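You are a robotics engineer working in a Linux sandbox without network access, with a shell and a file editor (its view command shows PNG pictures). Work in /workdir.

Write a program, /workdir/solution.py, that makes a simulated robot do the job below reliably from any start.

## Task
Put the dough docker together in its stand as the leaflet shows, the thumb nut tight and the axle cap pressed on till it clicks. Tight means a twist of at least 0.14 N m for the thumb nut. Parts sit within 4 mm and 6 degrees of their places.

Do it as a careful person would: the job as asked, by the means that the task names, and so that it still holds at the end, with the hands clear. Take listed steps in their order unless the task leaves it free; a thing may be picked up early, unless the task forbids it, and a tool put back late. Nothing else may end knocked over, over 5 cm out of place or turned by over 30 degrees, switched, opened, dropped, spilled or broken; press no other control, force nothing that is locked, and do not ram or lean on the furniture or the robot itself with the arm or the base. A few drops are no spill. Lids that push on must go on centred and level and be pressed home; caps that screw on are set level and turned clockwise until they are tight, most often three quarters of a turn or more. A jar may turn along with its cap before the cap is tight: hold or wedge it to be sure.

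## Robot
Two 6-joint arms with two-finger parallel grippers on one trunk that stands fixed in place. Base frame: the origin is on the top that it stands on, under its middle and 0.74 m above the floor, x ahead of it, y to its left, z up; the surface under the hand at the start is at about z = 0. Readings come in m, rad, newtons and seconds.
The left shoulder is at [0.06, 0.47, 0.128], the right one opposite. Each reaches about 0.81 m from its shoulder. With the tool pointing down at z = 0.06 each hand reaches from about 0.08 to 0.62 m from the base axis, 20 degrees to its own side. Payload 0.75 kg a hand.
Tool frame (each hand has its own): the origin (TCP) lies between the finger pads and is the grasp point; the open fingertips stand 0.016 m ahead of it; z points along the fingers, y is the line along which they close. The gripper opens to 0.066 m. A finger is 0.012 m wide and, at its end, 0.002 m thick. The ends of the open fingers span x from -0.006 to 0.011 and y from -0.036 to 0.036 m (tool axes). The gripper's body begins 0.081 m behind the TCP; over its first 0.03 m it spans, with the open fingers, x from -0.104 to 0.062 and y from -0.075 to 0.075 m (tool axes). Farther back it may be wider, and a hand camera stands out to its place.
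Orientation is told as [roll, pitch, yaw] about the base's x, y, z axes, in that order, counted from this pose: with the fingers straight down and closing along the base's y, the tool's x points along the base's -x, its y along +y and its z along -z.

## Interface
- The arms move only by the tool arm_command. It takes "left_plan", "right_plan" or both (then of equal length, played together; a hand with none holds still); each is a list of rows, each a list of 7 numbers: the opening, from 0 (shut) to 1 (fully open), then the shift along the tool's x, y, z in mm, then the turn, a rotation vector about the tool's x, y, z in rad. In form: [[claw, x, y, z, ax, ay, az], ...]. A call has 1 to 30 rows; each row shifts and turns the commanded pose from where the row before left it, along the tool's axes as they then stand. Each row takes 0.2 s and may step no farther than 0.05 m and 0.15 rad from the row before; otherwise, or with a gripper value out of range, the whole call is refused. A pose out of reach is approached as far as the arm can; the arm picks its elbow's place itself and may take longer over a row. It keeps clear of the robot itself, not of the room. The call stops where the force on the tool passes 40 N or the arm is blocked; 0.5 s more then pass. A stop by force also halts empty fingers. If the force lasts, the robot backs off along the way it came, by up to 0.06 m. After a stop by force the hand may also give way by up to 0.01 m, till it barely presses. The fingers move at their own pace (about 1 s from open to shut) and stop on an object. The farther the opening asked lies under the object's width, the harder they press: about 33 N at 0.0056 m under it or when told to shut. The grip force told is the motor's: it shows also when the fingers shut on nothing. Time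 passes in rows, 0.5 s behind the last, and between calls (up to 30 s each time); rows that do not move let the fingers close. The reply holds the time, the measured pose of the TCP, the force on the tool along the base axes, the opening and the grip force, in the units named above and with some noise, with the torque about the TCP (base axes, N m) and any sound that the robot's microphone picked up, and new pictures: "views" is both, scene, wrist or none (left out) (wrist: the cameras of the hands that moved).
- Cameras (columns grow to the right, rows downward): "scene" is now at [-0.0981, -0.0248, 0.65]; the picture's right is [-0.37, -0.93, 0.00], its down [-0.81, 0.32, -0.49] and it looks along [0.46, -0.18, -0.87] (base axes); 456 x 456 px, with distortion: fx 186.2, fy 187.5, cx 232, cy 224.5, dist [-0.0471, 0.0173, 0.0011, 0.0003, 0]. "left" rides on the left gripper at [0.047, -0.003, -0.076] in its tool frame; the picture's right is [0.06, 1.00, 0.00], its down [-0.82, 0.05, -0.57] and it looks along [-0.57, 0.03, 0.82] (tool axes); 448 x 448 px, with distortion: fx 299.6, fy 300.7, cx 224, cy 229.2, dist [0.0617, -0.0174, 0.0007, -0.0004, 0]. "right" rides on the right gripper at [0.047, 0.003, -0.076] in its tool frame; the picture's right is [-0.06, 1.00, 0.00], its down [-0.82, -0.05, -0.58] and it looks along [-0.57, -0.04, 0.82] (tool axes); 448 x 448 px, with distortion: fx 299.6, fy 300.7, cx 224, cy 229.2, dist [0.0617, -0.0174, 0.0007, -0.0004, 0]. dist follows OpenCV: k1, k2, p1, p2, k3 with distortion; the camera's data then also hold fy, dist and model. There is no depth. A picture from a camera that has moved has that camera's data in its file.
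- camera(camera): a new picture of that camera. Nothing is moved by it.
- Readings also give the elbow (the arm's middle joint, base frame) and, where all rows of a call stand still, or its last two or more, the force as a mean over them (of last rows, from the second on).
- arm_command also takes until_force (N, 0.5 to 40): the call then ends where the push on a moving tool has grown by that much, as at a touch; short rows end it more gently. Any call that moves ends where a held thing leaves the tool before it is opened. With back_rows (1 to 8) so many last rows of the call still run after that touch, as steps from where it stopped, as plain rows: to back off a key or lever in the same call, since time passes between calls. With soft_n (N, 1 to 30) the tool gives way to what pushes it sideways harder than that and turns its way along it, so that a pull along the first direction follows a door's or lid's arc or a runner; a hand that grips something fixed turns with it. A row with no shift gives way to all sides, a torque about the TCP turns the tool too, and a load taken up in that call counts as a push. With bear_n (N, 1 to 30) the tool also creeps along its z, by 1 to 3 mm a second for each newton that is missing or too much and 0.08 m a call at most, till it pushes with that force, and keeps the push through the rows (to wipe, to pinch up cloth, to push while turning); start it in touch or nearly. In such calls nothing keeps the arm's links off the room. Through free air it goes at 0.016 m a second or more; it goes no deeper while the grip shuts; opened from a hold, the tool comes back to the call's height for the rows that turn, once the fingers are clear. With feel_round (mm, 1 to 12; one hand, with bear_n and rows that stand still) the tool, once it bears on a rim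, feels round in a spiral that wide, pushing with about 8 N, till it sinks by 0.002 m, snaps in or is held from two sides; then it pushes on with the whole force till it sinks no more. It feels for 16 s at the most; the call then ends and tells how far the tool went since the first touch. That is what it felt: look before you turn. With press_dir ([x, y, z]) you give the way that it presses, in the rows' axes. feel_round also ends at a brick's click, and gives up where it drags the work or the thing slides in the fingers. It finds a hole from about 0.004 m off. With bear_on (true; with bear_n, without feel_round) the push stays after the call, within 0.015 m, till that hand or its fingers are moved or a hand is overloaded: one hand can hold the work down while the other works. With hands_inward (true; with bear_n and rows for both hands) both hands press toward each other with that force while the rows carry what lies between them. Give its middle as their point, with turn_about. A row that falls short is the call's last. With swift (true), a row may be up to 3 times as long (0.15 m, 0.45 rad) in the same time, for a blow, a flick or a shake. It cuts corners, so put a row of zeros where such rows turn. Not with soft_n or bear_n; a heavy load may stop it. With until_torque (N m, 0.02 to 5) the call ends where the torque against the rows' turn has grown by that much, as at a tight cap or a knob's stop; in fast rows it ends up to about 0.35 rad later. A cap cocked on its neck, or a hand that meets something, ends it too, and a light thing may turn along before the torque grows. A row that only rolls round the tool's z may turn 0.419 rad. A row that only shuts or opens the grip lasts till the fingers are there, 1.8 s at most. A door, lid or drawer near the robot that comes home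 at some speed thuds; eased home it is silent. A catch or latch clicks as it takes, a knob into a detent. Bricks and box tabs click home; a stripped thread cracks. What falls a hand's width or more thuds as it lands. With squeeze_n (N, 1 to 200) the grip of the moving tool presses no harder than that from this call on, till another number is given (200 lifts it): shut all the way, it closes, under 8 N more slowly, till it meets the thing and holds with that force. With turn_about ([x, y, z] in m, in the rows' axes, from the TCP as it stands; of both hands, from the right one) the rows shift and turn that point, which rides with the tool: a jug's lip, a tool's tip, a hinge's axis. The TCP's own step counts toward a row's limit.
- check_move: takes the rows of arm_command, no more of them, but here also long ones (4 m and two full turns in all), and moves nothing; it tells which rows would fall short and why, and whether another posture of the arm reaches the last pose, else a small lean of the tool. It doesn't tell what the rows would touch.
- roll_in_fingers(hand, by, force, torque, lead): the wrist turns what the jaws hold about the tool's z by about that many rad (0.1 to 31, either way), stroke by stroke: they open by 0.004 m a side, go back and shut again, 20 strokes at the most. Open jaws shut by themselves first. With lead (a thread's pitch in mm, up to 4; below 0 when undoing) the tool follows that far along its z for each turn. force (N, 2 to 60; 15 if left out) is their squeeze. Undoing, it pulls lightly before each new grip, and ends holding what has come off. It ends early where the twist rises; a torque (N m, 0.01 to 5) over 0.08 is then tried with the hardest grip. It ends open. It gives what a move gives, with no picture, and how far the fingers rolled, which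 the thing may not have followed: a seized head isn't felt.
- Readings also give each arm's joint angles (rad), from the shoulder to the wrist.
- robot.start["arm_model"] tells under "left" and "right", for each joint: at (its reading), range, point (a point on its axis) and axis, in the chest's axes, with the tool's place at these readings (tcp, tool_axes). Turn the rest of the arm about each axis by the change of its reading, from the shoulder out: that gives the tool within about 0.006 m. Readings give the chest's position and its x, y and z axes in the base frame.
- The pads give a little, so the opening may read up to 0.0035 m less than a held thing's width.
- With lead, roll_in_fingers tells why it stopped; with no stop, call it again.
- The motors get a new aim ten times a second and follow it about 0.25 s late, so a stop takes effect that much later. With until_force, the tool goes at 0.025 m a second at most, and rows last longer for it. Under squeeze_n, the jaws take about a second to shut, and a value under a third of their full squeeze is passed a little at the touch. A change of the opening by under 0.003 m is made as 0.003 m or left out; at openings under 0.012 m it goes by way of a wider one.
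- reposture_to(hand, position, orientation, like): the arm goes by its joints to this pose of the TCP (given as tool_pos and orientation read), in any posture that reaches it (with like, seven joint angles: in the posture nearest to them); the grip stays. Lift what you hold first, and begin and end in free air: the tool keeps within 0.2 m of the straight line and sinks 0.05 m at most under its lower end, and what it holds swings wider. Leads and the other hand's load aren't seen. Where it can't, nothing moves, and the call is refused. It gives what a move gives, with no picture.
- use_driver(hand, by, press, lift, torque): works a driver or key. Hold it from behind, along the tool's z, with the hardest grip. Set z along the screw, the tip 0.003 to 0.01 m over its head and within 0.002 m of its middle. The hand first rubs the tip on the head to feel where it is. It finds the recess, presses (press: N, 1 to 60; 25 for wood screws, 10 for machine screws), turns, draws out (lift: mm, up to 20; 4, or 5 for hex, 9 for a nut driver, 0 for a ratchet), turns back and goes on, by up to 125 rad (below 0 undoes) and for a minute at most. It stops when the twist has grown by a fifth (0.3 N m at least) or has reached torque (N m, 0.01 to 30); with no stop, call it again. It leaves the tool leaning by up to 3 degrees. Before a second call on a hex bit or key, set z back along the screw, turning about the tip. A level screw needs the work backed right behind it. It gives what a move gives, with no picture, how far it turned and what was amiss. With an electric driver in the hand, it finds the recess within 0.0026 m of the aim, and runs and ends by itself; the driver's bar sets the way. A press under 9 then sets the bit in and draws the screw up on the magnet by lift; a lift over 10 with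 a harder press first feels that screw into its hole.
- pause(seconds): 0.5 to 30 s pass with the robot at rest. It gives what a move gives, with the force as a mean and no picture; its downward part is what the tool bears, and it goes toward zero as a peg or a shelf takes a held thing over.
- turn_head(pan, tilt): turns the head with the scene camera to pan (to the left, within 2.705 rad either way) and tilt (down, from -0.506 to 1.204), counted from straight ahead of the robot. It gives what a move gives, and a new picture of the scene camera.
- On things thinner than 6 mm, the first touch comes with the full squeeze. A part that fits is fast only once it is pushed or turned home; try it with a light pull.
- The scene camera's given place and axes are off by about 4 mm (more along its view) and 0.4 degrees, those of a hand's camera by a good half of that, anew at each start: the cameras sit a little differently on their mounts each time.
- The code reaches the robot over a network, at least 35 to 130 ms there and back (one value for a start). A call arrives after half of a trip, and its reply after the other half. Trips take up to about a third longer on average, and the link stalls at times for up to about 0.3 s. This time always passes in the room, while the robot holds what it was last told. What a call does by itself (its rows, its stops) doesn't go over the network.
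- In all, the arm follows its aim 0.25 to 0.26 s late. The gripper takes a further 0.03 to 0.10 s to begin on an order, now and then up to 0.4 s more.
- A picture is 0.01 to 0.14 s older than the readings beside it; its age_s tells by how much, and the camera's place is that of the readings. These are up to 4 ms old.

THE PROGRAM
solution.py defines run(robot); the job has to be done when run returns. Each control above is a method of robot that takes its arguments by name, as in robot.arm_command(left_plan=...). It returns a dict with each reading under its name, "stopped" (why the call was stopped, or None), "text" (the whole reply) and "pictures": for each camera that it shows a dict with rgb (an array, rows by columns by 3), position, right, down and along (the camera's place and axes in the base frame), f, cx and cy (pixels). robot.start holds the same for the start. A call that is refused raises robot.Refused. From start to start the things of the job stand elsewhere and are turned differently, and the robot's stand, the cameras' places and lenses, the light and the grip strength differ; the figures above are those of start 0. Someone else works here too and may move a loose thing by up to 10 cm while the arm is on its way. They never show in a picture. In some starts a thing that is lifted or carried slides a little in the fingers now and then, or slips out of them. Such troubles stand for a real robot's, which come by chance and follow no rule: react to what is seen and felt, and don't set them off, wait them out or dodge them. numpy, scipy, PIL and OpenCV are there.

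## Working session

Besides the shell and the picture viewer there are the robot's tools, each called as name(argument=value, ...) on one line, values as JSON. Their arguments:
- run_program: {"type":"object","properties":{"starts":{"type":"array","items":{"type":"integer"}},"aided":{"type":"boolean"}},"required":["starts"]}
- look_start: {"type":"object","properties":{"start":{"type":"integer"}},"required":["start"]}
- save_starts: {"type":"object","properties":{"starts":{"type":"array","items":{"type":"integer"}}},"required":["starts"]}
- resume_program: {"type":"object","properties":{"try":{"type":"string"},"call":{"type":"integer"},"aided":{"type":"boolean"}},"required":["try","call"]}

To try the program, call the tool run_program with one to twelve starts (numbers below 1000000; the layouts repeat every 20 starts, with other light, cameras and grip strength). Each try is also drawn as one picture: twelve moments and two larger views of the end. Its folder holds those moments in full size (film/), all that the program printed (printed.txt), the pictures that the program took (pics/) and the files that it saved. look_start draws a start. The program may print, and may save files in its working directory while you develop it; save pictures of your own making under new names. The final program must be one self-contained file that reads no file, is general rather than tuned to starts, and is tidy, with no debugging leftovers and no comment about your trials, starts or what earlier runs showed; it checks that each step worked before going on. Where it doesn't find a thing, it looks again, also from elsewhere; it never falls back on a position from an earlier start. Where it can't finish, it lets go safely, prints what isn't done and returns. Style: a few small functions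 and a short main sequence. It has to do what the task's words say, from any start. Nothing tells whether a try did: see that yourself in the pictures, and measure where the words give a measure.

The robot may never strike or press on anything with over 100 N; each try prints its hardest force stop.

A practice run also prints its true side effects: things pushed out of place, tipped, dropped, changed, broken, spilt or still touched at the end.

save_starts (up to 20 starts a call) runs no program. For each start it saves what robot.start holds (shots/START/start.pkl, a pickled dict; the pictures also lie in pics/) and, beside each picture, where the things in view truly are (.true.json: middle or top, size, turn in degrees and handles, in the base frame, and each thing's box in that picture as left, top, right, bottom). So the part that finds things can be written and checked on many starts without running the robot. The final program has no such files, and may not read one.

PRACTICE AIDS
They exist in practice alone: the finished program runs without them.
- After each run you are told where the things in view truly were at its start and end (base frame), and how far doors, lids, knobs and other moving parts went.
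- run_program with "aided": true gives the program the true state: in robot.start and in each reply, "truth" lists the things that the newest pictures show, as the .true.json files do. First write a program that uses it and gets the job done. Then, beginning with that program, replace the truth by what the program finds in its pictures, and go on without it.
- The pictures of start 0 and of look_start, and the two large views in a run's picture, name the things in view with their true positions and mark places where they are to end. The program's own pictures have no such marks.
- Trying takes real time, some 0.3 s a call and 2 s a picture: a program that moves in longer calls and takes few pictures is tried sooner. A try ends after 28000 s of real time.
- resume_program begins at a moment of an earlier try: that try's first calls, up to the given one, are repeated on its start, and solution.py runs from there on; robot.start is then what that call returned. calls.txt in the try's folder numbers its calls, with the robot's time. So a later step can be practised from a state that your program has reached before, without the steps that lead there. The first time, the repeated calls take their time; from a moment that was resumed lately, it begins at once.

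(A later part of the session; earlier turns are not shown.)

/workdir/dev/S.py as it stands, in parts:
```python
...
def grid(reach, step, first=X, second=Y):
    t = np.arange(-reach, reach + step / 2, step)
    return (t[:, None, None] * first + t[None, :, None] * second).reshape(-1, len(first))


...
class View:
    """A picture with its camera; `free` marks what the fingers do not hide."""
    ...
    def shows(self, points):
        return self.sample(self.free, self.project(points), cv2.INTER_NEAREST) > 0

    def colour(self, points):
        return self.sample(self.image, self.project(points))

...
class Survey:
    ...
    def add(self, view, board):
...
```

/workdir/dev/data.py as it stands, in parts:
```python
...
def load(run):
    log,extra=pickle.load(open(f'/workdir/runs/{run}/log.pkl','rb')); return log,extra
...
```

View /workdir/tmp/o.png

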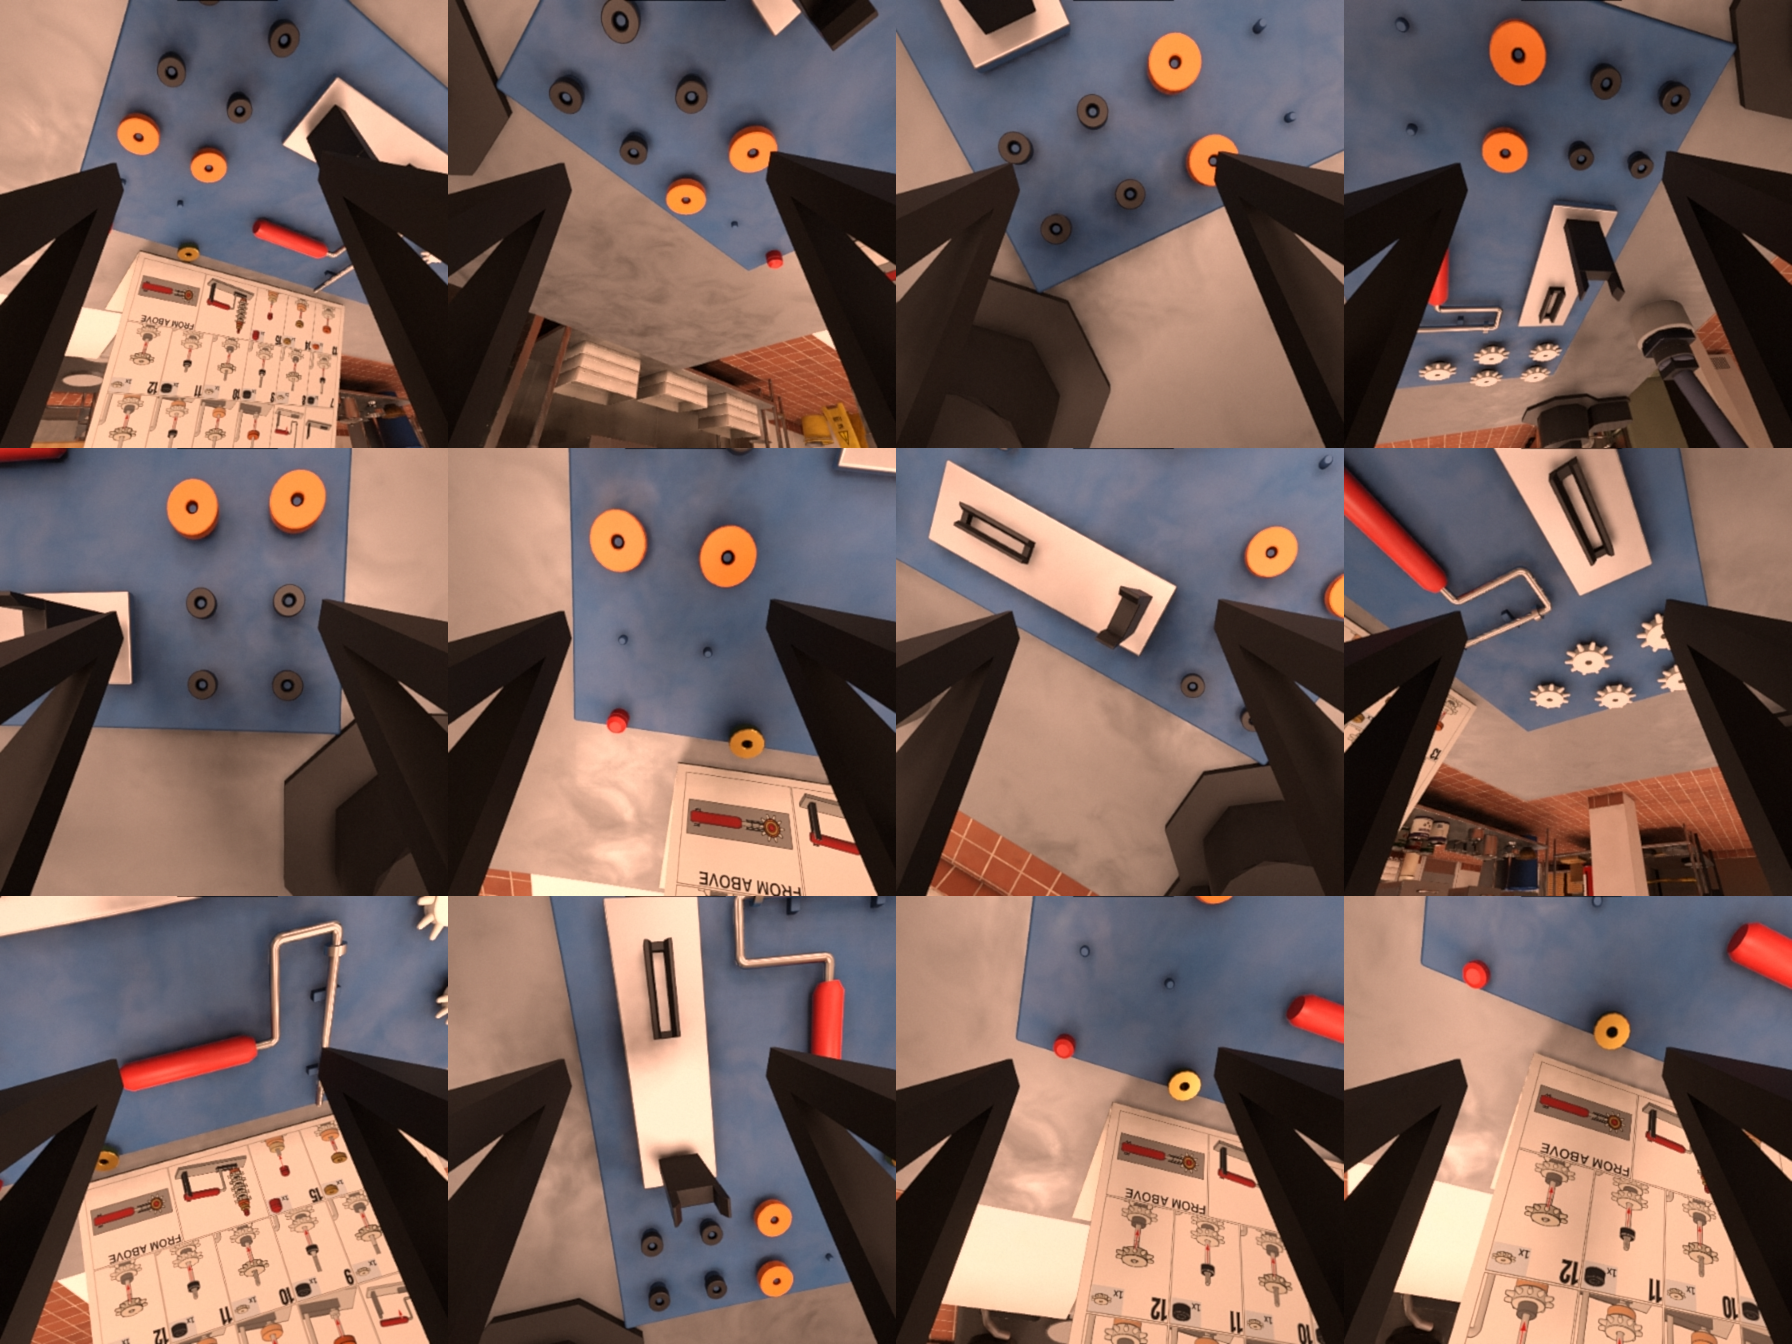

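```bash
cd /workdir && ls shots | tr '\n' ' '; ls shots/$(ls shots | head -1) shots/$(ls shots | head -1)/pics; df -h . | tail -1; python3 - <<'E'
import cv2,glob,numpy as np
def ch(c):
    r,g,b=c; t=r+g+b+15; return 'rgb %s red %.2f yellow %.2f blue %.2f'%(c.round(),(r-g)/t,(g-b)/t,(b-r)/t)
im=cv2.imread('runs/032_start160/pics/050_right.png')[...,::-1].astype(float)
for n,(x,y) in dict(board=(100,80),board2=(245,190),spacer=(201,163),disc=(180,60),table=(200,330),plate=(100,220),finger=(30,260),finger2=(400,250)).items():
    print(n,ch(np.median(im[y-2:y+3,x-2:x+3].reshape(-1,3),0)))
E
```

```text
0 1 10 11 12 13 14 15 16 17 18 19 2 3 4 5 6 7 8 9 shots/0:
pics
start.pkl

shots/0/pics:
000_left.json
000_left.png
000_left.true.json
000_right.json
000_right.png
000_right.true.json
000_scene.json
000_scene.png
000_scene.true.json
/dev/vda        252G   16G   67G  19% /
board rgb [107. 111. 130.] red -0.01 yellow -0.05 blue 0.06
board2 rgb [ 98.  99. 114.] red -0.00 yellow -0.05 blue 0.05
spacer rgb [98. 73. 60.] red 0.10 yellow 0.05 blue -0.15
disc rgb [255. 151.  69.] red 0.21 yellow 0.17 blue -0.38
table rgb [138. 106.  89.] red 0.09 yellow 0.05 blue -0.14
plate rgb [22. 15. 13.] red 0.11 yellow 0.03 blue -0.14
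finger rgb [101. 107. 127.] red -0.02 yellow -0.06 blue 0.07
finger2 rgb [26. 16. 11.] red 0.15 yellow 0.07 blue -0.22
```

save_starts(starts=[1000,1001,1002,1003,1004,1005,1006,1007,1008,1009,1010,1011,1012,1013,1014,1015,1016,1017,1018,1019])

```text
shots/1000: start.pkl, pics/000_scene.true.json, pics/000_right.true.json, pics/000_left.true.json
shots/1001: start.pkl, pics/000_scene.true.json, pics/000_right.true.json, pics/000_left.true.json
shots/1002: start.pkl, pics/000_scene.true.json, pics/000_right.true.json, pics/000_left.true.json
shots/1003: start.pkl, pics/000_scene.true.json, pics/000_right.true.json, pics/000_left.true.json
shots/1004: start.pkl, pics/000_scene.true.json, pics/000_right.true.json, pics/000_left.true.json
shots/1005: start.pkl, pics/000_scene.true.json, pics/000_right.true.json, pics/000_left.true.json
shots/1006: start.pkl, pics/000_scene.true.json, pics/000_right.true.json, pics/000_left.true.json
shots/1007: start.pkl, pics/000_scene.true.json, pics/000_right.true.json, pics/000_left.true.json
shots/1008: start.pkl, pics/000_scene.true.json, pics/000_right.true.json, pics/000_left.true.json
shots/1009: start.pkl, pics/000_scene.true.json, pics/000_right.true.json, pics/000_left.true.json
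shots/1010: start.pkl, pics/000_scene.true.json, pics/000_right.true.json, pics/000_left.true.json
shots/1011: start.pkl, pics/000_scene.true.json, pics/000_right.true.json, pics/000_left.true.json
shots/1012: start.pkl, pics/000_scene.true.json, pics/000_right.true.json, pics/000_left.true.json
shots/1013: start.pkl, pics/000_scene.true.json, pics/000_right.true.json, pics/000_left.true.json
shots/1014: start.pkl, pics/000_scene.true.json, pics/000_right.true.json, pics/000_left.true.json
shots/1015: start.pkl, pics/000_scene.true.json, pics/000_right.true.json, pics/000_left.true.json
shots/1016: start.pkl, pics/000_scene.true.json, pics/000_right.true.json, pics/000_left.true.json
shots/1017: start.pkl, pics/000_scene.true.json, pics/000_right.true.json, pics/000_left.true.json
shots/1018: start.pkl, pics/000_scene.true.json, pics/000_right.true.json, pics/000_left.true.json
shots/1019: start.pkl, pics/000_scene.true.json, pics/000_right.true.json, pics/000_left.true.json
```

```bash
cd /workdir && cat > tmp/w1.py <<'E'
import sys,json,re,os; sys.path.insert(0,'/workdir/dev')
from data import *
def pic(path):
    d=json.load(open(path[:-4]+'.json')); d['rgb']=cv2.imread(path)[...,::-1].copy(); return d
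def lg(c): return np.log(np.array([c[0],c[2]])/c[1])
seen=set(); out=[]
for d in sorted(glob.glob('runs/*_start*'))[::-1]:
    s=int(re.findall(r'start(\d+)',d)[0])
    if s in seen or len(glob.glob(d+'/pics/*_right.png'))<10 or len(glob.glob(d+'/pics/*_left.png'))<10 or not glob.glob(d+'/pics/00[1-9]_scene.png'): continue
    seen.add(s); off={0:(.05,-.05),3:(.05,-.05),4:(.05,-.05),14:(.05,-.05),12:(.05,0)}.get(s%20,(0,0))
    P=grid(1,.04,.14*X,.28*Y)+[.255+off[0],-.05+off[1],.012]
    row=[s]
    for cam in ('scene','left','right'):
        B=[];F=[]
        for f in sorted(glob.glob(d+'/pics/*_%s.png'%cam))[1:9]:
            v=View(pic(f))
            if cam!='scene':
                v.free[170:]=0; im=v.image; fc=np.vstack([im[190:230,0:50].reshape(-1,3),im[190:230,400:].reshape(-1,3),im[380:440,20:40].reshape(-1,3)]); F.append(np.median(fc,0))
            c=v.colour(P[None])[0][v.shows(P[None])[0]]
            if len(c)>50: B.append(np.median(c,0))
        B=np.array(B); L=np.array([lg(b) for b in B])
        row.append((np.median(B,0),L.std(0),np.median(F,0) if F else None))
    out.append(row)
pickle.dump(out,open('tmp/casts.pkl','wb'))
for r in sorted(out,key=lambda r:lg(r[3][0])[0]):
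    print(r[0],' | '.join('%s %s %s'%(lg(b).round(2),int(b[1]),'' if f is None else lg(f).round(2)) for b,sd,f in r[1:]),r[3][1].round(2))
E
python3 tmp/w1.py
```

```text
90 [-0.41  0.34] 103  | [-0.34  0.3 ] 125 [-0.01 -0.01] | [-0.4   0.31] 104 [-0.04  0.03] [0.02 0.01]
88 [-0.35  0.31] 83  | [-0.36  0.28] 91 [ 0.01 -0.07] | [-0.4   0.31] 85 [-0.05 -0.  ] [0.03 0.01]
161 [-0.37  0.35] 96  | [-0.3  0.3] 108 [ 0.07 -0.01] | [-0.39  0.35] 113 [-0.06  0.05] [0.02 0.01]
3 [-0.34  0.37] 85  | [-0.37  0.38] 88 [-0.03  0.08] | [-0.38  0.36] 89 [-0.    0.04] [0.02 0.01]
63 [-0.37  0.3 ] 93  | [-0.42  0.31] 104 [-0.08 -0.02] | [-0.38  0.32] 91 [0.01 0.03] [0.02 0.01]
143 [-0.31  0.33] 85  | [-0.35  0.3 ] 97 [ 0.02 -0.04] | [-0.38  0.36] 100 [-0.03  0.1 ] [0.01 0.01]
13 [-0.38  0.39] 118  | [-0.35  0.38] 91 [-0.02  0.09] | [-0.38  0.34] 109 [-0.09  0.13] [0.02 0.02]
83 [-0.35  0.32] 92  | [-0.32  0.28] 106 [ 0.02 -0.05] | [-0.37  0.28] 88 [0.   0.04] [0.02 0.01]
0 [-0.33  0.26] 102  | [-0.34  0.27] 94 [-0.06 -0.05] | [-0.37  0.27] 100 [-0.05 -0.05] [0.02 0.01]
129 [-0.37  0.31] 99  | [-0.39  0.33] 89 [-0.05  0.01] | [-0.37  0.31] 113 [-0.05  0.01] [0.02 0.01]
23 [-0.41  0.34] 106  | [-0.36  0.31] 102 [-0.   -0.04] | [-0.36  0.32] 107 [-0.05  0.04] [0.01 0.02]
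68 [-0.37  0.33] 97  | [-0.33  0.32] 87 [-0.01 -0.02] | [-0.36  0.32] 98 [-0.03  0.03] [0.01 0.  ]
61 [-0.37  0.35] 118  | [-0.39  0.33] 105 [-0.06  0.02] | [-0.36  0.32] 110 [-0.02  0.08] [0.02 0.01]
27 [-0.31  0.27] 95  | [-0.38  0.3 ] 104 [-0.01 -0.04] | [-0.36  0.29] 97 [-0.04 -0.03] [0.02 0.01]
162 [-0.34  0.31] 106  | [-0.32  0.29] 114 [ 0.01 -0.05] | [-0.36  0.3 ] 112 [-0.03 -0.01] [0.03 0.01]
89 [-0.4   0.34] 90  | [-0.32  0.29] 105 [ 0.03 -0.01] | [-0.36  0.26] 89 [-0.02 -0.09] [0.02 0.01]
28 [-0.3   0.29] 112  | [-0.21  0.24] 111 [ 0.08 -0.06] | [-0.36  0.27] 120 [-0.04  0.03] [0.01 0.01]
167 [-0.35  0.31] 98  | [-0.35  0.29] 103 [-0.04 -0.01] | [-0.35  0.32] 93 [-0. -0.] [0.02 0.01]
49 [-0.33  0.28] 97  | [-0.34  0.23] 96 [-0.01 -0.08] | [-0.35  0.26] 94 [-0.03 -0.08] [0.02 0.01]
165 [-0.38  0.35] 102  | [-0.48  0.39] 93 [-0.25  0.12] | [-0.35  0.29] 92 [ 0.03 -0.06] [0.01 0.01]
52 [-0.35  0.36] 108  | [-0.21  0.29] 104 [ 0.17 -0.01] | [-0.35  0.35] 89 [-0.03  0.08] [0.01 0.01]
126 [-0.33  0.28] 97  | [-0.32  0.28] 103 [ 0.02 -0.06] | [-0.35  0.27] 107 [-0.05  0.02] [0.02 0.01]
8 [-0.4   0.38] 80  | [-0.35  0.35] 98 [-0.03  0.05] | [-0.35  0.35] 95 [0.   0.06] [0.01 0.01]
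168 [-0.35  0.32] 93  | [-0.38  0.32] 96 [-0.06  0.01] | [-0.35  0.3 ] 99 [-0.01 -0.03] [0.02 0.  ]
20 [-0.33  0.33] 87  | [-0.32  0.31] 99 [0.05 0.05] | [-0.35  0.36] 101 [0.02 0.08] [0.02 0.01]
6 [-0.36  0.32] 83  | [-0.39  0.29] 102 [-0.05 -0.03] | [-0.35  0.3 ] 88 [ 0.01 -0.  ] [0.02 0.01]
54 [-0.37  0.31] 96  | [-0.35  0.31] 112 [ 0.02 -0.01] | [-0.34  0.29] 99 [ 0.03 -0.05] [0.02 0.  ]
62 [-0.33  0.28] 102  | [-0.35  0.31] 107 [-0.04 -0.02] | [-0.34  0.28] 108 [-0.01 -0.04] [0.02 0.01]
10 [-0.38  0.34] 85  | [-0.35  0.32] 92 [ 0.01 -0.  ] | [-0.34  0.3 ] 90 [ 0.03 -0.04] [0.02 0.01]
34 [-0.41  0.38] 86  | [-0.37  0.32] 88 [-0.03  0.01] | [-0.34  0.3 ] 93 [0.04 0.05] [0.02 0.01]
100 [-0.28  0.28] 114  | [-0.38  0.31] 114 [-0.09  0.05] | [-0.33  0.3 ] 113 [ 0.01 -0.01] [0.02 0.01]
26 [-0.34  0.27] 108  | [-0.29  0.27] 112 [-0.01 -0.02] | [-0.33  0.27] 118 [-0.   -0.03] [0.01 0.02]
123 [-0.33  0.32] 88  | [-0.3   0.29] 105 [ 0.06 -0.05] | [-0.33  0.29] 96 [0.07 0.02] [0.01 0.01]
146 [-0.36  0.4 ] 91  | [-0.32  0.35] 95 [0.04 0.03] | [-0.33  0.33] 88 [-0.    0.04] [0.03 0.02]
106 [-0.31  0.28] 97  | [-0.32  0.29] 112 [-0.02  0.01] | [-0.33  0.28] 98 [-0.    0.01] [0.01 0.01]
164 [-0.27  0.24] 110  | [-0.36  0.29] 121 [-0.05 -0.01] | [-0.33  0.32] 122 [-0.05  0.02] [0.03 0.02]
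70 [-0.26  0.26] 124  | [-0.27  0.25] 117 [ 0.05 -0.1 ] | [-0.33  0.27] 118 [-0.01 -0.05] [0.01 0.01]
141 [-0.36  0.32] 96  | [-0.33  0.29] 112 [ 0.02 -0.04] | [-0.33  0.29] 102 [ 0.01 -0.04] [0.02 0.01]
118 [-0.36  0.39] 118  | [-0.32  0.38] 154 [-0.01  0.13] | [-0.33  0.32] 127 [-0.01  0.06] [0.02 0.02]
120 [-0.39  0.34] 84  | [-0.31  0.29] 99 [ 0.02 -0.01] | [-0.33  0.3 ] 88 [ 0.05 -0.01] [0.02 0.01]
104 [-0.37  0.37] 90  | [-0.3   0.31] 97 [ 0.1  -0.06] | [-0.32  0.3 ] 102 [0.06 0.  ] [0.02 0.01]
31 [-0.33  0.36] 87  | [-0.33  0.35] 94 [0.01 0.11] | [-0.32  0.32] 93 [ 0.06 -0.01] [0.02 0.01]
87 [-0.29  0.26] 86  | [-0.3   0.27] 113 [ 0.04 -0.07] | [-0.32  0.29] 78 [ 0.05 -0.07] [0.02 0.01]
149 [-0.3   0.31] 87  | [-0.31  0.32] 99 [ 0.04 -0.02] | [-0.32  0.29] 110 [-0.02  0.01] [0.02 0.01]
169 [-0.31  0.28] 125  | [-0.3  0.3] 108 [-0.02  0.03] | [-0.32  0.29] 131 [-0.02  0.03] [0.02 0.01]
105 [-0.29  0.29] 94  | [-0.28  0.28] 110 [0.05 0.01] | [-0.32  0.27] 93 [ 0.04 -0.06] [0.01 0.  ]
29 [-0.29  0.25] 85  | [-0.23  0.23] 88 [ 0.14 -0.16] | [-0.32  0.25] 81 [ 0.05 -0.11] [0.02 0.01]
67 [-0.38  0.33] 87  | [-0.31  0.3 ] 107 [ 0.05 -0.05] | [-0.32  0.28] 96 [ 0.04 -0.04] [0.02 0.01]
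132 [-0.26  0.31] 85  | [-0.25  0.3 ] 108 [ 0.07 -0.02] | [-0.32  0.28] 96 [ 0.01 -0.04] [0.01 0.01]
134 [-0.27  0.3 ] 89  | [-0.28  0.29] 86 [ 0.08 -0.06] | [-0.32  0.28] 94 [ 0.05 -0.02] [0.02 0.01]
130 [-0.3   0.28] 100  | [-0.38  0.31] 99 [-0.06  0.01] | [-0.32  0.3 ] 107 [ 0.04 -0.  ] [0.02 0.01]
139 [-0.35  0.32] 91  | [-0.33  0.35] 98 [0.01 0.03] | [-0.32  0.28] 93 [ 0.04 -0.06] [0.02 0.02]
117 [-0.32  0.32] 121  | [-0.3   0.31] 119 [-0.01  0.02] | [-0.32  0.29] 108 [ 0.03 -0.01] [0.01 0.01]
25 [-0.29  0.3 ] 81  | [-0.36  0.31] 106 [-0.05  0.02] | [-0.32  0.29] 90 [ 0.06 -0.05] [0.02 0.01]
115 [-0.4   0.31] 138  | [-0.33  0.28] 115 [-0.01  0.02] | [-0.32  0.25] 134 [-0.05  0.02] [0.02 0.01]
14 [-0.32  0.28] 92  | [-0.35  0.26] 103 [-0.01 -0.05] | [-0.32  0.24] 94 [-0.01 -0.08] [0.02 0.01]
66 [-0.28  0.28] 127  | [-0.29  0.27] 125 [ 0.03 -0.04] | [-0.32  0.29] 111 [0.02 0.03] [0.03 0.02]
91 [-0.32  0.32] 106  | [-0.32  0.31] 109 [-0.  0.] | [-0.31  0.3 ] 112 [ 0.04 -0.03] [0.02 0.01]
24 [-0.25  0.28] 109  | [-0.3   0.31] 109 [0.04 0.  ] | [-0.31  0.32] 107 [0.03 0.06] [0.02 0.01]
136 [-0.27  0.32] 121  | [-0.32  0.34] 105 [0.04 0.02] | [-0.31  0.32] 107 [-0.01  0.07] [0.02 0.01]
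102 [-0.3  0.3] 94  | [-0.35  0.31] 108 [-0.02  0.01] | [-0.31  0.25] 101 [ 0.02 -0.03] [0.02 0.01]
46 [-0.29  0.29] 89  | [-0.32  0.29] 95 [ 0.02 -0.03] | [-0.31  0.27] 101 [ 0.05 -0.06] [0.02 0.02]
101 [-0.35  0.35] 91  | [-0.35  0.34] 96 [-0.02  0.03] | [-0.31  0.31] 91 [ 0.02 -0.  ] [0.02 0.01]
1 [-0.37  0.33] 90  | [-0.24  0.26] 98 [ 0.14 -0.1 ] | [-0.3   0.31] 99 [ 0.07 -0.02] [0.01 0.01]
147 [-0.32  0.28] 113  | [-0.32  0.29] 124 [-0.03  0.02] | [-0.3   0.25] 95 [ 0.03 -0.1 ] [0.02 0.01]
128 [-0.31  0.3 ] 89  | [-0.33  0.31] 109 [0.01 0.06] | [-0.3   0.24] 94 [ 0.05 -0.07] [0.02 0.01]
73 [-0.28  0.31] 83  | [-0.3  0.3] 97 [ 0.03 -0.01] | [-0.3   0.33] 89 [0.06 0.04] [0.03 0.02]
12 [-0.32  0.28] 81  | [-0.27  0.29] 105 [ 0.05 -0.04] | [-0.3   0.27] 87 [0.04 0.01] [0.01 0.01]
9 [-0.31  0.28] 100  | [-0.24  0.25] 131 [ 0.07 -0.06] | [-0.3   0.28] 114 [-0.03  0.03] [0.02 0.01]
22 [-0.25  0.3 ] 98  | [-0.25  0.29] 106 [ 0.09 -0.05] | [-0.29  0.28] 121 [ 0.02 -0.02] [0.01 0.01]
111 [-0.31  0.34] 118  | [-0.27  0.29] 111 [0.05 0.  ] | [-0.29  0.29] 123 [ 0.04 -0.01] [0.02 0.01]
94 [-0.34  0.31] 94  | [-0.28  0.29] 112 [ 0.04 -0.01] | [-0.29  0.28] 108 [ 0.03 -0.04] [0.02 0.02]
86 [-0.3   0.27] 101  | [-0.23  0.24] 107 [ 0.1  -0.05] | [-0.29  0.26] 112 [ 0.   -0.01] [0.03 0.01]
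65 [-0.29  0.29] 113  | [-0.18  0.22] 108 [ 0.2  -0.14] | [-0.29  0.29] 106 [0.04 0.01] [0.02 0.01]
84 [-0.27  0.3 ] 111  | [-0.27  0.27] 114 [ 0.03 -0.05] | [-0.29  0.28] 115 [ 0.   -0.03] [0.02 0.01]
64 [-0.38  0.36] 87  | [-0.29  0.3 ] 92 [ 0.05 -0.06] | [-0.28  0.3 ] 92 [0.06 0.03] [0.02 0.01]
166 [-0.38  0.34] 94  | [-0.33  0.28] 115 [ 0.02 -0.06] | [-0.28  0.25] 92 [ 0.07 -0.08] [0.02 0.01]
50 [-0.34  0.31] 90  | [-0.3   0.28] 105 [ 0.05 -0.04] | [-0.28  0.29] 96 [ 0.07 -0.01] [0.02 0.01]
163 [-0.34  0.34] 113  | [-0.29  0.3 ] 113 [ 0.02 -0.01] | [-0.28  0.29] 118 [ 0.06 -0.01] [0.02 0.01]
82 [-0.3   0.29] 96  | [-0.28  0.29] 117 [ 0.07 -0.05] | [-0.28  0.27] 104 [ 0.04 -0.04] [0.03 0.01]
40 [-0.3  0.3] 117  | [-0.28  0.26] 110 [ 0.03 -0.02] | [-0.27  0.27] 112 [0.1  0.05] [0.01 0.01]
112 [-0.29  0.26] 110  | [-0.31  0.27] 135 [-0.01 -0.05] | [-0.27  0.26] 119 [0.12 0.14] [0.03 0.01]
69 [-0.29  0.32] 99  | [-0.3  0.3] 141 [ 0.03 -0.02] | [-0.27  0.28] 116 [ 0.03 -0.03] [0.02 0.01]
43 [-0.3   0.25] 99  | [-0.38  0.28] 98 [-0.07  0.01] | [-0.26  0.2 ] 91 [ 0.1  -0.13] [0.02 0.01]
153 [-0.25  0.24] 87  | [-0.28  0.25] 106 [ 0.08 -0.08] | [-0.23  0.21] 84 [ 0.13 -0.17] [0.02 0.02]
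56 [-0.33  0.33] 111  | [-0.33  0.34] 129 [-0.01  0.03] | [-0.23  0.26] 106 [ 0.13 -0.06] [0.02 0.01]
71 [-0.3   0.33] 88  | [-0.32  0.33] 101 [0.04 0.03] | [-0.23  0.27] 86 [ 0.16 -0.05] [0.02 0.01]
160 [-0.35  0.37] 112  | [-0.27  0.3 ] 106 [ 0.02 -0.02] | [-0.05  0.14] 102 [ 0.4  -0.23] [0.02 0.01]
```

save_starts(starts=[1020,1021,1022,1023,1024,1025,1026,1027,1028,1029,1030,1031,1032,1033,1034,1035,1036,1037,1038,1039])

```text
shots/1020: start.pkl, pics/000_scene.true.json, pics/000_right.true.json, pics/000_left.true.json
shots/1021: start.pkl, pics/000_scene.true.json, pics/000_right.true.json, pics/000_left.true.json
shots/1022: start.pkl, pics/000_scene.true.json, pics/000_right.true.json, pics/000_left.true.json
shots/1023: start.pkl, pics/000_scene.true.json, pics/000_right.true.json, pics/000_left.true.json
shots/1024: start.pkl, pics/000_scene.true.json, pics/000_right.true.json, pics/000_left.true.json
shots/1025: start.pkl, pics/000_scene.true.json, pics/000_right.true.json, pics/000_left.true.json
shots/1026: start.pkl, pics/000_scene.true.json, pics/000_right.true.json, pics/000_left.true.json
shots/1027: start.pkl, pics/000_scene.true.json, pics/000_right.true.json, pics/000_left.true.json
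shots/1028: start.pkl, pics/000_scene.true.json, pics/000_right.true.json, pics/000_left.true.json
shots/1029: start.pkl, pics/000_scene.true.json, pics/000_right.true.json, pics/000_left.true.json
shots/1030: start.pkl, pics/000_scene.true.json, pics/000_right.true.json, pics/000_left.true.json
shots/1031: start.pkl, pics/000_scene.true.json, pics/000_right.true.json, pics/000_left.true.json
shots/1032: start.pkl, pics/000_scene.true.json, pics/000_right.true.json, pics/000_left.true.json
shots/1033: start.pkl, pics/000_scene.true.json, pics/000_right.true.json, pics/000_left.true.json
shots/1034: start.pkl, pics/000_scene.true.json, pics/000_right.true.json, pics/000_left.true.json
shots/1035: start.pkl, pics/000_scene.true.json, pics/000_right.true.json, pics/000_left.true.json
shots/1036: start.pkl, pics/000_scene.true.json, pics/000_right.true.json, pics/000_left.true.json
shots/1037: start.pkl, pics/000_scene.true.json, pics/000_right.true.json, pics/000_left.true.json
shots/1038: start.pkl, pics/000_scene.true.json, pics/000_right.true.json, pics/000_left.true.json
shots/1039: start.pkl, pics/000_scene.true.json, pics/000_right.true.json, pics/000_left.true.json
```

save_starts(starts=[1040,1041,1042,1043,1044,1045,1046,1047,1048,1049,1050,1051,1052,1053,1054,1055,1056,1057,1058,1059])

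```text
shots/1040: start.pkl, pics/000_scene.true.json, pics/000_right.true.json, pics/000_left.true.json
shots/1041: start.pkl, pics/000_scene.true.json, pics/000_right.true.json, pics/000_left.true.json
shots/1042: start.pkl, pics/000_scene.true.json, pics/000_right.true.json, pics/000_left.true.json
shots/1043: start.pkl, pics/000_scene.true.json, pics/000_right.true.json, pics/000_left.true.json
shots/1044: start.pkl, pics/000_scene.true.json, pics/000_right.true.json, pics/000_left.true.json
shots/1045: start.pkl, pics/000_scene.true.json, pics/000_right.true.json, pics/000_left.true.json
shots/1046: start.pkl, pics/000_scene.true.json, pics/000_right.true.json, pics/000_left.true.json
shots/1047: start.pkl, pics/000_scene.true.json, pics/000_right.true.json, pics/000_left.true.json
shots/1048: start.pkl, pics/000_scene.true.json, pics/000_right.true.json, pics/000_left.true.json
shots/1049: start.pkl, pics/000_scene.true.json, pics/000_right.true.json, pics/000_left.true.json
shots/1050: start.pkl, pics/000_scene.true.json, pics/000_right.true.json, pics/000_left.true.json
shots/1051: start.pkl, pics/000_scene.true.json, pics/000_right.true.json, pics/000_left.true.json
shots/1052: start.pkl, pics/000_scene.true.json, pics/000_right.true.json, pics/000_left.true.json
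shots/1053: start.pkl, pics/000_scene.true.json, pics/000_right.true.json, pics/000_left.true.json
shots/1054: start.pkl, pics/000_scene.true.json, pics/000_right.true.json, pics/000_left.true.json
shots/1055: start.pkl, pics/000_scene.true.json, pics/000_right.true.json, pics/000_left.true.json
shots/1056: start.pkl, pics/000_scene.true.json, pics/000_right.true.json, pics/000_left.true.json
shots/1057: start.pkl, pics/000_scene.true.json, pics/000_right.true.json, pics/000_left.true.json
shots/1058: start.pkl, pics/000_scene.true.json, pics/000_right.true.json, pics/000_left.true.json
shots/1059: start.pkl, pics/000_scene.true.json, pics/000_right.true.json, pics/000_left.true.json
```

save_starts(starts=[1060,1061,1062,1063,1064,1065,1066,1067,1068,1069,1070,1071,1072,1073,1074,1075,1076,1077,1078,1079])

```text
shots/1060: start.pkl, pics/000_scene.true.json, pics/000_right.true.json, pics/000_left.true.json
shots/1061: start.pkl, pics/000_scene.true.json, pics/000_right.true.json, pics/000_left.true.json
shots/1062: start.pkl, pics/000_scene.true.json, pics/000_right.true.json, pics/000_left.true.json
shots/1063: start.pkl, pics/000_scene.true.json, pics/000_right.true.json, pics/000_left.true.json
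shots/1064: start.pkl, pics/000_scene.true.json, pics/000_right.true.json, pics/000_left.true.json
shots/1065: start.pkl, pics/000_scene.true.json, pics/000_right.true.json, pics/000_left.true.json
shots/1066: start.pkl, pics/000_scene.true.json, pics/000_right.true.json, pics/000_left.true.json
shots/1067: start.pkl, pics/000_scene.true.json, pics/000_right.true.json, pics/000_left.true.json
shots/1068: start.pkl, pics/000_scene.true.json, pics/000_right.true.json, pics/000_left.true.json
shots/1069: start.pkl, pics/000_scene.true.json, pics/000_right.true.json, pics/000_left.true.json
shots/1070: start.pkl, pics/000_scene.true.json, pics/000_right.true.json, pics/000_left.true.json
shots/1071: start.pkl, pics/000_scene.true.json, pics/000_right.true.json, pics/000_left.true.json
shots/1072: start.pkl, pics/000_scene.true.json, pics/000_right.true.json, pics/000_left.true.json
shots/1073: start.pkl, pics/000_scene.true.json, pics/000_right.true.json, pics/000_left.true.json
shots/1074: start.pkl, pics/000_scene.true.json, pics/000_right.true.json, pics/000_left.true.json
shots/1075: start.pkl, pics/000_scene.true.json, pics/000_right.true.json, pics/000_left.true.json
shots/1076: start.pkl, pics/000_scene.true.json, pics/000_right.true.json, pics/000_left.true.json
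shots/1077: start.pkl, pics/000_scene.true.json, pics/000_right.true.json, pics/000_left.true.json
shots/1078: start.pkl, pics/000_scene.true.json, pics/000_right.true.json, pics/000_left.true.json
shots/1079: start.pkl, pics/000_scene.true.json, pics/000_right.true.json, pics/000_left.true.json
```

save_starts(starts=[1080,1081,1082,1083,1084,1085,1086,1087,1088,1089,1090,1091,1092,1093,1094,1095,1096,1097,1098,1099])

```text
shots/1080: start.pkl, pics/000_scene.true.json, pics/000_right.true.json, pics/000_left.true.json
shots/1081: start.pkl, pics/000_scene.true.json, pics/000_right.true.json, pics/000_left.true.json
shots/1082: start.pkl, pics/000_scene.true.json, pics/000_right.true.json, pics/000_left.true.json
shots/1083: start.pkl, pics/000_scene.true.json, pics/000_right.true.json, pics/000_left.true.json
shots/1084: start.pkl, pics/000_scene.true.json, pics/000_right.true.json, pics/000_left.true.json
shots/1085: start.pkl, pics/000_scene.true.json, pics/000_right.true.json, pics/000_left.true.json
shots/1086: start.pkl, pics/000_scene.true.json, pics/000_right.true.json, pics/000_left.true.json
shots/1087: start.pkl, pics/000_scene.true.json, pics/000_right.true.json, pics/000_left.true.json
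shots/1088: start.pkl, pics/000_scene.true.json, pics/000_right.true.json, pics/000_left.true.json
shots/1089: start.pkl, pics/000_scene.true.json, pics/000_right.true.json, pics/000_left.true.json
shots/1090: start.pkl, pics/000_scene.true.json, pics/000_right.true.json, pics/000_left.true.json
shots/1091: start.pkl, pics/000_scene.true.json, pics/000_right.true.json, pics/000_left.true.json
shots/1092: start.pkl, pics/000_scene.true.json, pics/000_right.true.json, pics/000_left.true.json
shots/1093: start.pkl, pics/000_scene.true.json, pics/000_right.true.json, pics/000_left.true.json
shots/1094: start.pkl, pics/000_scene.true.json, pics/000_right.true.json, pics/000_left.true.json
shots/1095: start.pkl, pics/000_scene.true.json, pics/000_right.true.json, pics/000_left.true.json
shots/1096: start.pkl, pics/000_scene.true.json, pics/000_right.true.json, pics/000_left.true.json
shots/1097: start.pkl, pics/000_scene.true.json, pics/000_right.true.json, pics/000_left.true.json
shots/1098: start.pkl, pics/000_scene.true.json, pics/000_right.true.json, pics/000_left.true.json
shots/1099: start.pkl, pics/000_scene.true.json, pics/000_right.true.json, pics/000_left.true.json
```

save_starts(starts=[1100,1101,1102,1103,1104,1105,1106,1107,1108,1109,1110,1111,1112,1113,1114,1115,1116,1117,1118,1119])

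```text
shots/1100: start.pkl, pics/000_scene.true.json, pics/000_right.true.json, pics/000_left.true.json
shots/1101: start.pkl, pics/000_scene.true.json, pics/000_right.true.json, pics/000_left.true.json
shots/1102: start.pkl, pics/000_scene.true.json, pics/000_right.true.json, pics/000_left.true.json
shots/1103: start.pkl, pics/000_scene.true.json, pics/000_right.true.json, pics/000_left.true.json
shots/1104: start.pkl, pics/000_scene.true.json, pics/000_right.true.json, pics/000_left.true.json
shots/1105: start.pkl, pics/000_scene.true.json, pics/000_right.true.json, pics/000_left.true.json
shots/1106: start.pkl, pics/000_scene.true.json, pics/000_right.true.json, pics/000_left.true.json
shots/1107: start.pkl, pics/000_scene.true.json, pics/000_right.true.json, pics/000_left.true.json
shots/1108: start.pkl, pics/000_scene.true.json, pics/000_right.true.json, pics/000_left.true.json
shots/1109: start.pkl, pics/000_scene.true.json, pics/000_right.true.json, pics/000_left.true.json
shots/1110: start.pkl, pics/000_scene.true.json, pics/000_right.true.json, pics/000_left.true.json
shots/1111: start.pkl, pics/000_scene.true.json, pics/000_right.true.json, pics/000_left.true.json
shots/1112: start.pkl, pics/000_scene.true.json, pics/000_right.true.json, pics/000_left.true.json
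shots/1113: start.pkl, pics/000_scene.true.json, pics/000_right.true.json, pics/000_left.true.json
shots/1114: start.pkl, pics/000_scene.true.json, pics/000_right.true.json, pics/000_left.true.json
shots/1115: start.pkl, pics/000_scene.true.json, pics/000_right.true.json, pics/000_left.true.json
shots/1116: start.pkl, pics/000_scene.true.json, pics/000_right.true.json, pics/000_left.true.json
shots/1117: start.pkl, pics/000_scene.true.json, pics/000_right.true.json, pics/000_left.true.json
shots/1118: start.pkl, pics/000_scene.true.json, pics/000_right.true.json, pics/000_left.true.json
shots/1119: start.pkl, pics/000_scene.true.json, pics/000_right.true.json, pics/000_left.true.json
```

save_starts(starts=[1120,1121,1122,1123,1124,1125,1126,1127,1128,1129,1130,1131,1132,1133,1134,1135,1136,1137,1138,1139])

```text
shots/1120: start.pkl, pics/000_scene.true.json, pics/000_right.true.json, pics/000_left.true.json
shots/1121: start.pkl, pics/000_scene.true.json, pics/000_right.true.json, pics/000_left.true.json
shots/1122: start.pkl, pics/000_scene.true.json, pics/000_right.true.json, pics/000_left.true.json
shots/1123: start.pkl, pics/000_scene.true.json, pics/000_right.true.json, pics/000_left.true.json
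shots/1124: start.pkl, pics/000_scene.true.json, pics/000_right.true.json, pics/000_left.true.json
shots/1125: start.pkl, pics/000_scene.true.json, pics/000_right.true.json, pics/000_left.true.json
shots/1126: start.pkl, pics/000_scene.true.json, pics/000_right.true.json, pics/000_left.true.json
shots/1127: start.pkl, pics/000_scene.true.json, pics/000_right.true.json, pics/000_left.true.json
shots/1128: start.pkl, pics/000_scene.true.json, pics/000_right.true.json, pics/000_left.true.json
shots/1129: start.pkl, pics/000_scene.true.json, pics/000_right.true.json, pics/000_left.true.json
shots/1130: start.pkl, pics/000_scene.true.json, pics/000_right.true.json, pics/000_left.true.json
shots/1131: start.pkl, pics/000_scene.true.json, pics/000_right.true.json, pics/000_left.true.json
shots/1132: start.pkl, pics/000_scene.true.json, pics/000_right.true.json, pics/000_left.true.json
shots/1133: start.pkl, pics/000_scene.true.json, pics/000_right.true.json, pics/000_left.true.json
shots/1134: start.pkl, pics/000_scene.true.json, pics/000_right.true.json, pics/000_left.true.json
shots/1135: start.pkl, pics/000_scene.true.json, pics/000_right.true.json, pics/000_left.true.json
shots/1136: start.pkl, pics/000_scene.true.json, pics/000_right.true.json, pics/000_left.true.json
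shots/1137: start.pkl, pics/000_scene.true.json, pics/000_right.true.json, pics/000_left.true.json
shots/1138: start.pkl, pics/000_scene.true.json, pics/000_right.true.json, pics/000_left.true.json
shots/1139: start.pkl, pics/000_scene.true.json, pics/000_right.true.json, pics/000_left.true.json
```

save_starts(starts=[1140,1141,1142,1143,1144,1145,1146,1147,1148,1149,1150,1151,1152,1153,1154,1155,1156,1157,1158,1159])

```text
shots/1140: start.pkl, pics/000_scene.true.json, pics/000_right.true.json, pics/000_left.true.json
shots/1141: start.pkl, pics/000_scene.true.json, pics/000_right.true.json, pics/000_left.true.json
shots/1142: start.pkl, pics/000_scene.true.json, pics/000_right.true.json, pics/000_left.true.json
shots/1143: start.pkl, pics/000_scene.true.json, pics/000_right.true.json, pics/000_left.true.json
shots/1144: start.pkl, pics/000_scene.true.json, pics/000_right.true.json, pics/000_left.true.json
shots/1145: start.pkl, pics/000_scene.true.json, pics/000_right.true.json, pics/000_left.true.json
shots/1146: start.pkl, pics/000_scene.true.json, pics/000_right.true.json, pics/000_left.true.json
shots/1147: start.pkl, pics/000_scene.true.json, pics/000_right.true.json, pics/000_left.true.json
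shots/1148: start.pkl, pics/000_scene.true.json, pics/000_right.true.json, pics/000_left.true.json
shots/1149: start.pkl, pics/000_scene.true.json, pics/000_right.true.json, pics/000_left.true.json
shots/1150: start.pkl, pics/000_scene.true.json, pics/000_right.true.json, pics/000_left.true.json
shots/1151: start.pkl, pics/000_scene.true.json, pics/000_right.true.json, pics/000_left.true.json
shots/1152: start.pkl, pics/000_scene.true.json, pics/000_right.true.json, pics/000_left.true.json
shots/1153: start.pkl, pics/000_scene.true.json, pics/000_right.true.json, pics/000_left.true.json
shots/1154: start.pkl, pics/000_scene.true.json, pics/000_right.true.json, pics/000_left.true.json
shots/1155: start.pkl, pics/000_scene.true.json, pics/000_right.true.json, pics/000_left.true.json
shots/1156: start.pkl, pics/000_scene.true.json, pics/000_right.true.json, pics/000_left.true.json
shots/1157: start.pkl, pics/000_scene.true.json, pics/000_right.true.json, pics/000_left.true.json
shots/1158: start.pkl, pics/000_scene.true.json, pics/000_right.true.json, pics/000_left.true.json
shots/1159: start.pkl, pics/000_scene.true.json, pics/000_right.true.json, pics/000_left.true.json
```

save_starts(starts=[1160,1161,1162,1163,1164,1165,1166,1167,1168,1169,1170,1171,1172,1173,1174,1175,1176,1177,1178,1179])

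```text
shots/1160: start.pkl, pics/000_scene.true.json, pics/000_right.true.json, pics/000_left.true.json
shots/1161: start.pkl, pics/000_scene.true.json, pics/000_right.true.json, pics/000_left.true.json
shots/1162: start.pkl, pics/000_scene.true.json, pics/000_right.true.json, pics/000_left.true.json
shots/1163: start.pkl, pics/000_scene.true.json, pics/000_right.true.json, pics/000_left.true.json
shots/1164: start.pkl, pics/000_scene.true.json, pics/000_right.true.json, pics/000_left.true.json
shots/1165: start.pkl, pics/000_scene.true.json, pics/000_right.true.json, pics/000_left.true.json
shots/1166: start.pkl, pics/000_scene.true.json, pics/000_right.true.json, pics/000_left.true.json
shots/1167: start.pkl, pics/000_scene.true.json, pics/000_right.true.json, pics/000_left.true.json
shots/1168: start.pkl, pics/000_scene.true.json, pics/000_right.true.json, pics/000_left.true.json
shots/1169: start.pkl, pics/000_scene.true.json, pics/000_right.true.json, pics/000_left.true.json
shots/1170: start.pkl, pics/000_scene.true.json, pics/000_right.true.json, pics/000_left.true.json
shots/1171: start.pkl, pics/000_scene.true.json, pics/000_right.true.json, pics/000_left.true.json
shots/1172: start.pkl, pics/000_scene.true.json, pics/000_right.true.json, pics/000_left.true.json
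shots/1173: start.pkl, pics/000_scene.true.json, pics/000_right.true.json, pics/000_left.true.json
shots/1174: start.pkl, pics/000_scene.true.json, pics/000_right.true.json, pics/000_left.true.json
shots/1175: start.pkl, pics/000_scene.true.json, pics/000_right.true.json, pics/000_left.true.json
shots/1176: start.pkl, pics/000_scene.true.json, pics/000_right.true.json, pics/000_left.true.json
shots/1177: start.pkl, pics/000_scene.true.json, pics/000_right.true.json, pics/000_left.true.json
shots/1178: start.pkl, pics/000_scene.true.json, pics/000_right.true.json, pics/000_left.true.json
shots/1179: start.pkl, pics/000_scene.true.json, pics/000_right.true.json, pics/000_left.true.json
```

save_starts(starts=[1180,1181,1182,1183,1184,1185,1186,1187,1188,1189,1190,1191,1192,1193,1194,1195,1196,1197,1198,1199])

```text
shots/1180: start.pkl, pics/000_scene.true.json, pics/000_right.true.json, pics/000_left.true.json
shots/1181: start.pkl, pics/000_scene.true.json, pics/000_right.true.json, pics/000_left.true.json
shots/1182: start.pkl, pics/000_scene.true.json, pics/000_right.true.json, pics/000_left.true.json
shots/1183: start.pkl, pics/000_scene.true.json, pics/000_right.true.json, pics/000_left.true.json
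shots/1184: start.pkl, pics/000_scene.true.json, pics/000_right.true.json, pics/000_left.true.json
shots/1185: start.pkl, pics/000_scene.true.json, pics/000_right.true.json, pics/000_left.true.json
shots/1186: start.pkl, pics/000_scene.true.json, pics/000_right.true.json, pics/000_left.true.json
shots/1187: start.pkl, pics/000_scene.true.json, pics/000_right.true.json, pics/000_left.true.json
shots/1188: start.pkl, pics/000_scene.true.json, pics/000_right.true.json, pics/000_left.true.json
shots/1189: start.pkl, pics/000_scene.true.json, pics/000_right.true.json, pics/000_left.true.json
shots/1190: start.pkl, pics/000_scene.true.json, pics/000_right.true.json, pics/000_left.true.json
shots/1191: start.pkl, pics/000_scene.true.json, pics/000_right.true.json, pics/000_left.true.json
shots/1192: start.pkl, pics/000_scene.true.json, pics/000_right.true.json, pics/000_left.true.json
shots/1193: start.pkl, pics/000_scene.true.json, pics/000_right.true.json, pics/000_left.true.json
shots/1194: start.pkl, pics/000_scene.true.json, pics/000_right.true.json, pics/000_left.true.json
shots/1195: start.pkl, pics/000_scene.true.json, pics/000_right.true.json, pics/000_left.true.json
shots/1196: start.pkl, pics/000_scene.true.json, pics/000_right.true.json, pics/000_left.true.json
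shots/1197: start.pkl, pics/000_scene.true.json, pics/000_right.true.json, pics/000_left.true.json
shots/1198: start.pkl, pics/000_scene.true.json, pics/000_right.true.json, pics/000_left.true.json
shots/1199: start.pkl, pics/000_scene.true.json, pics/000_right.true.json, pics/000_left.true.json
```

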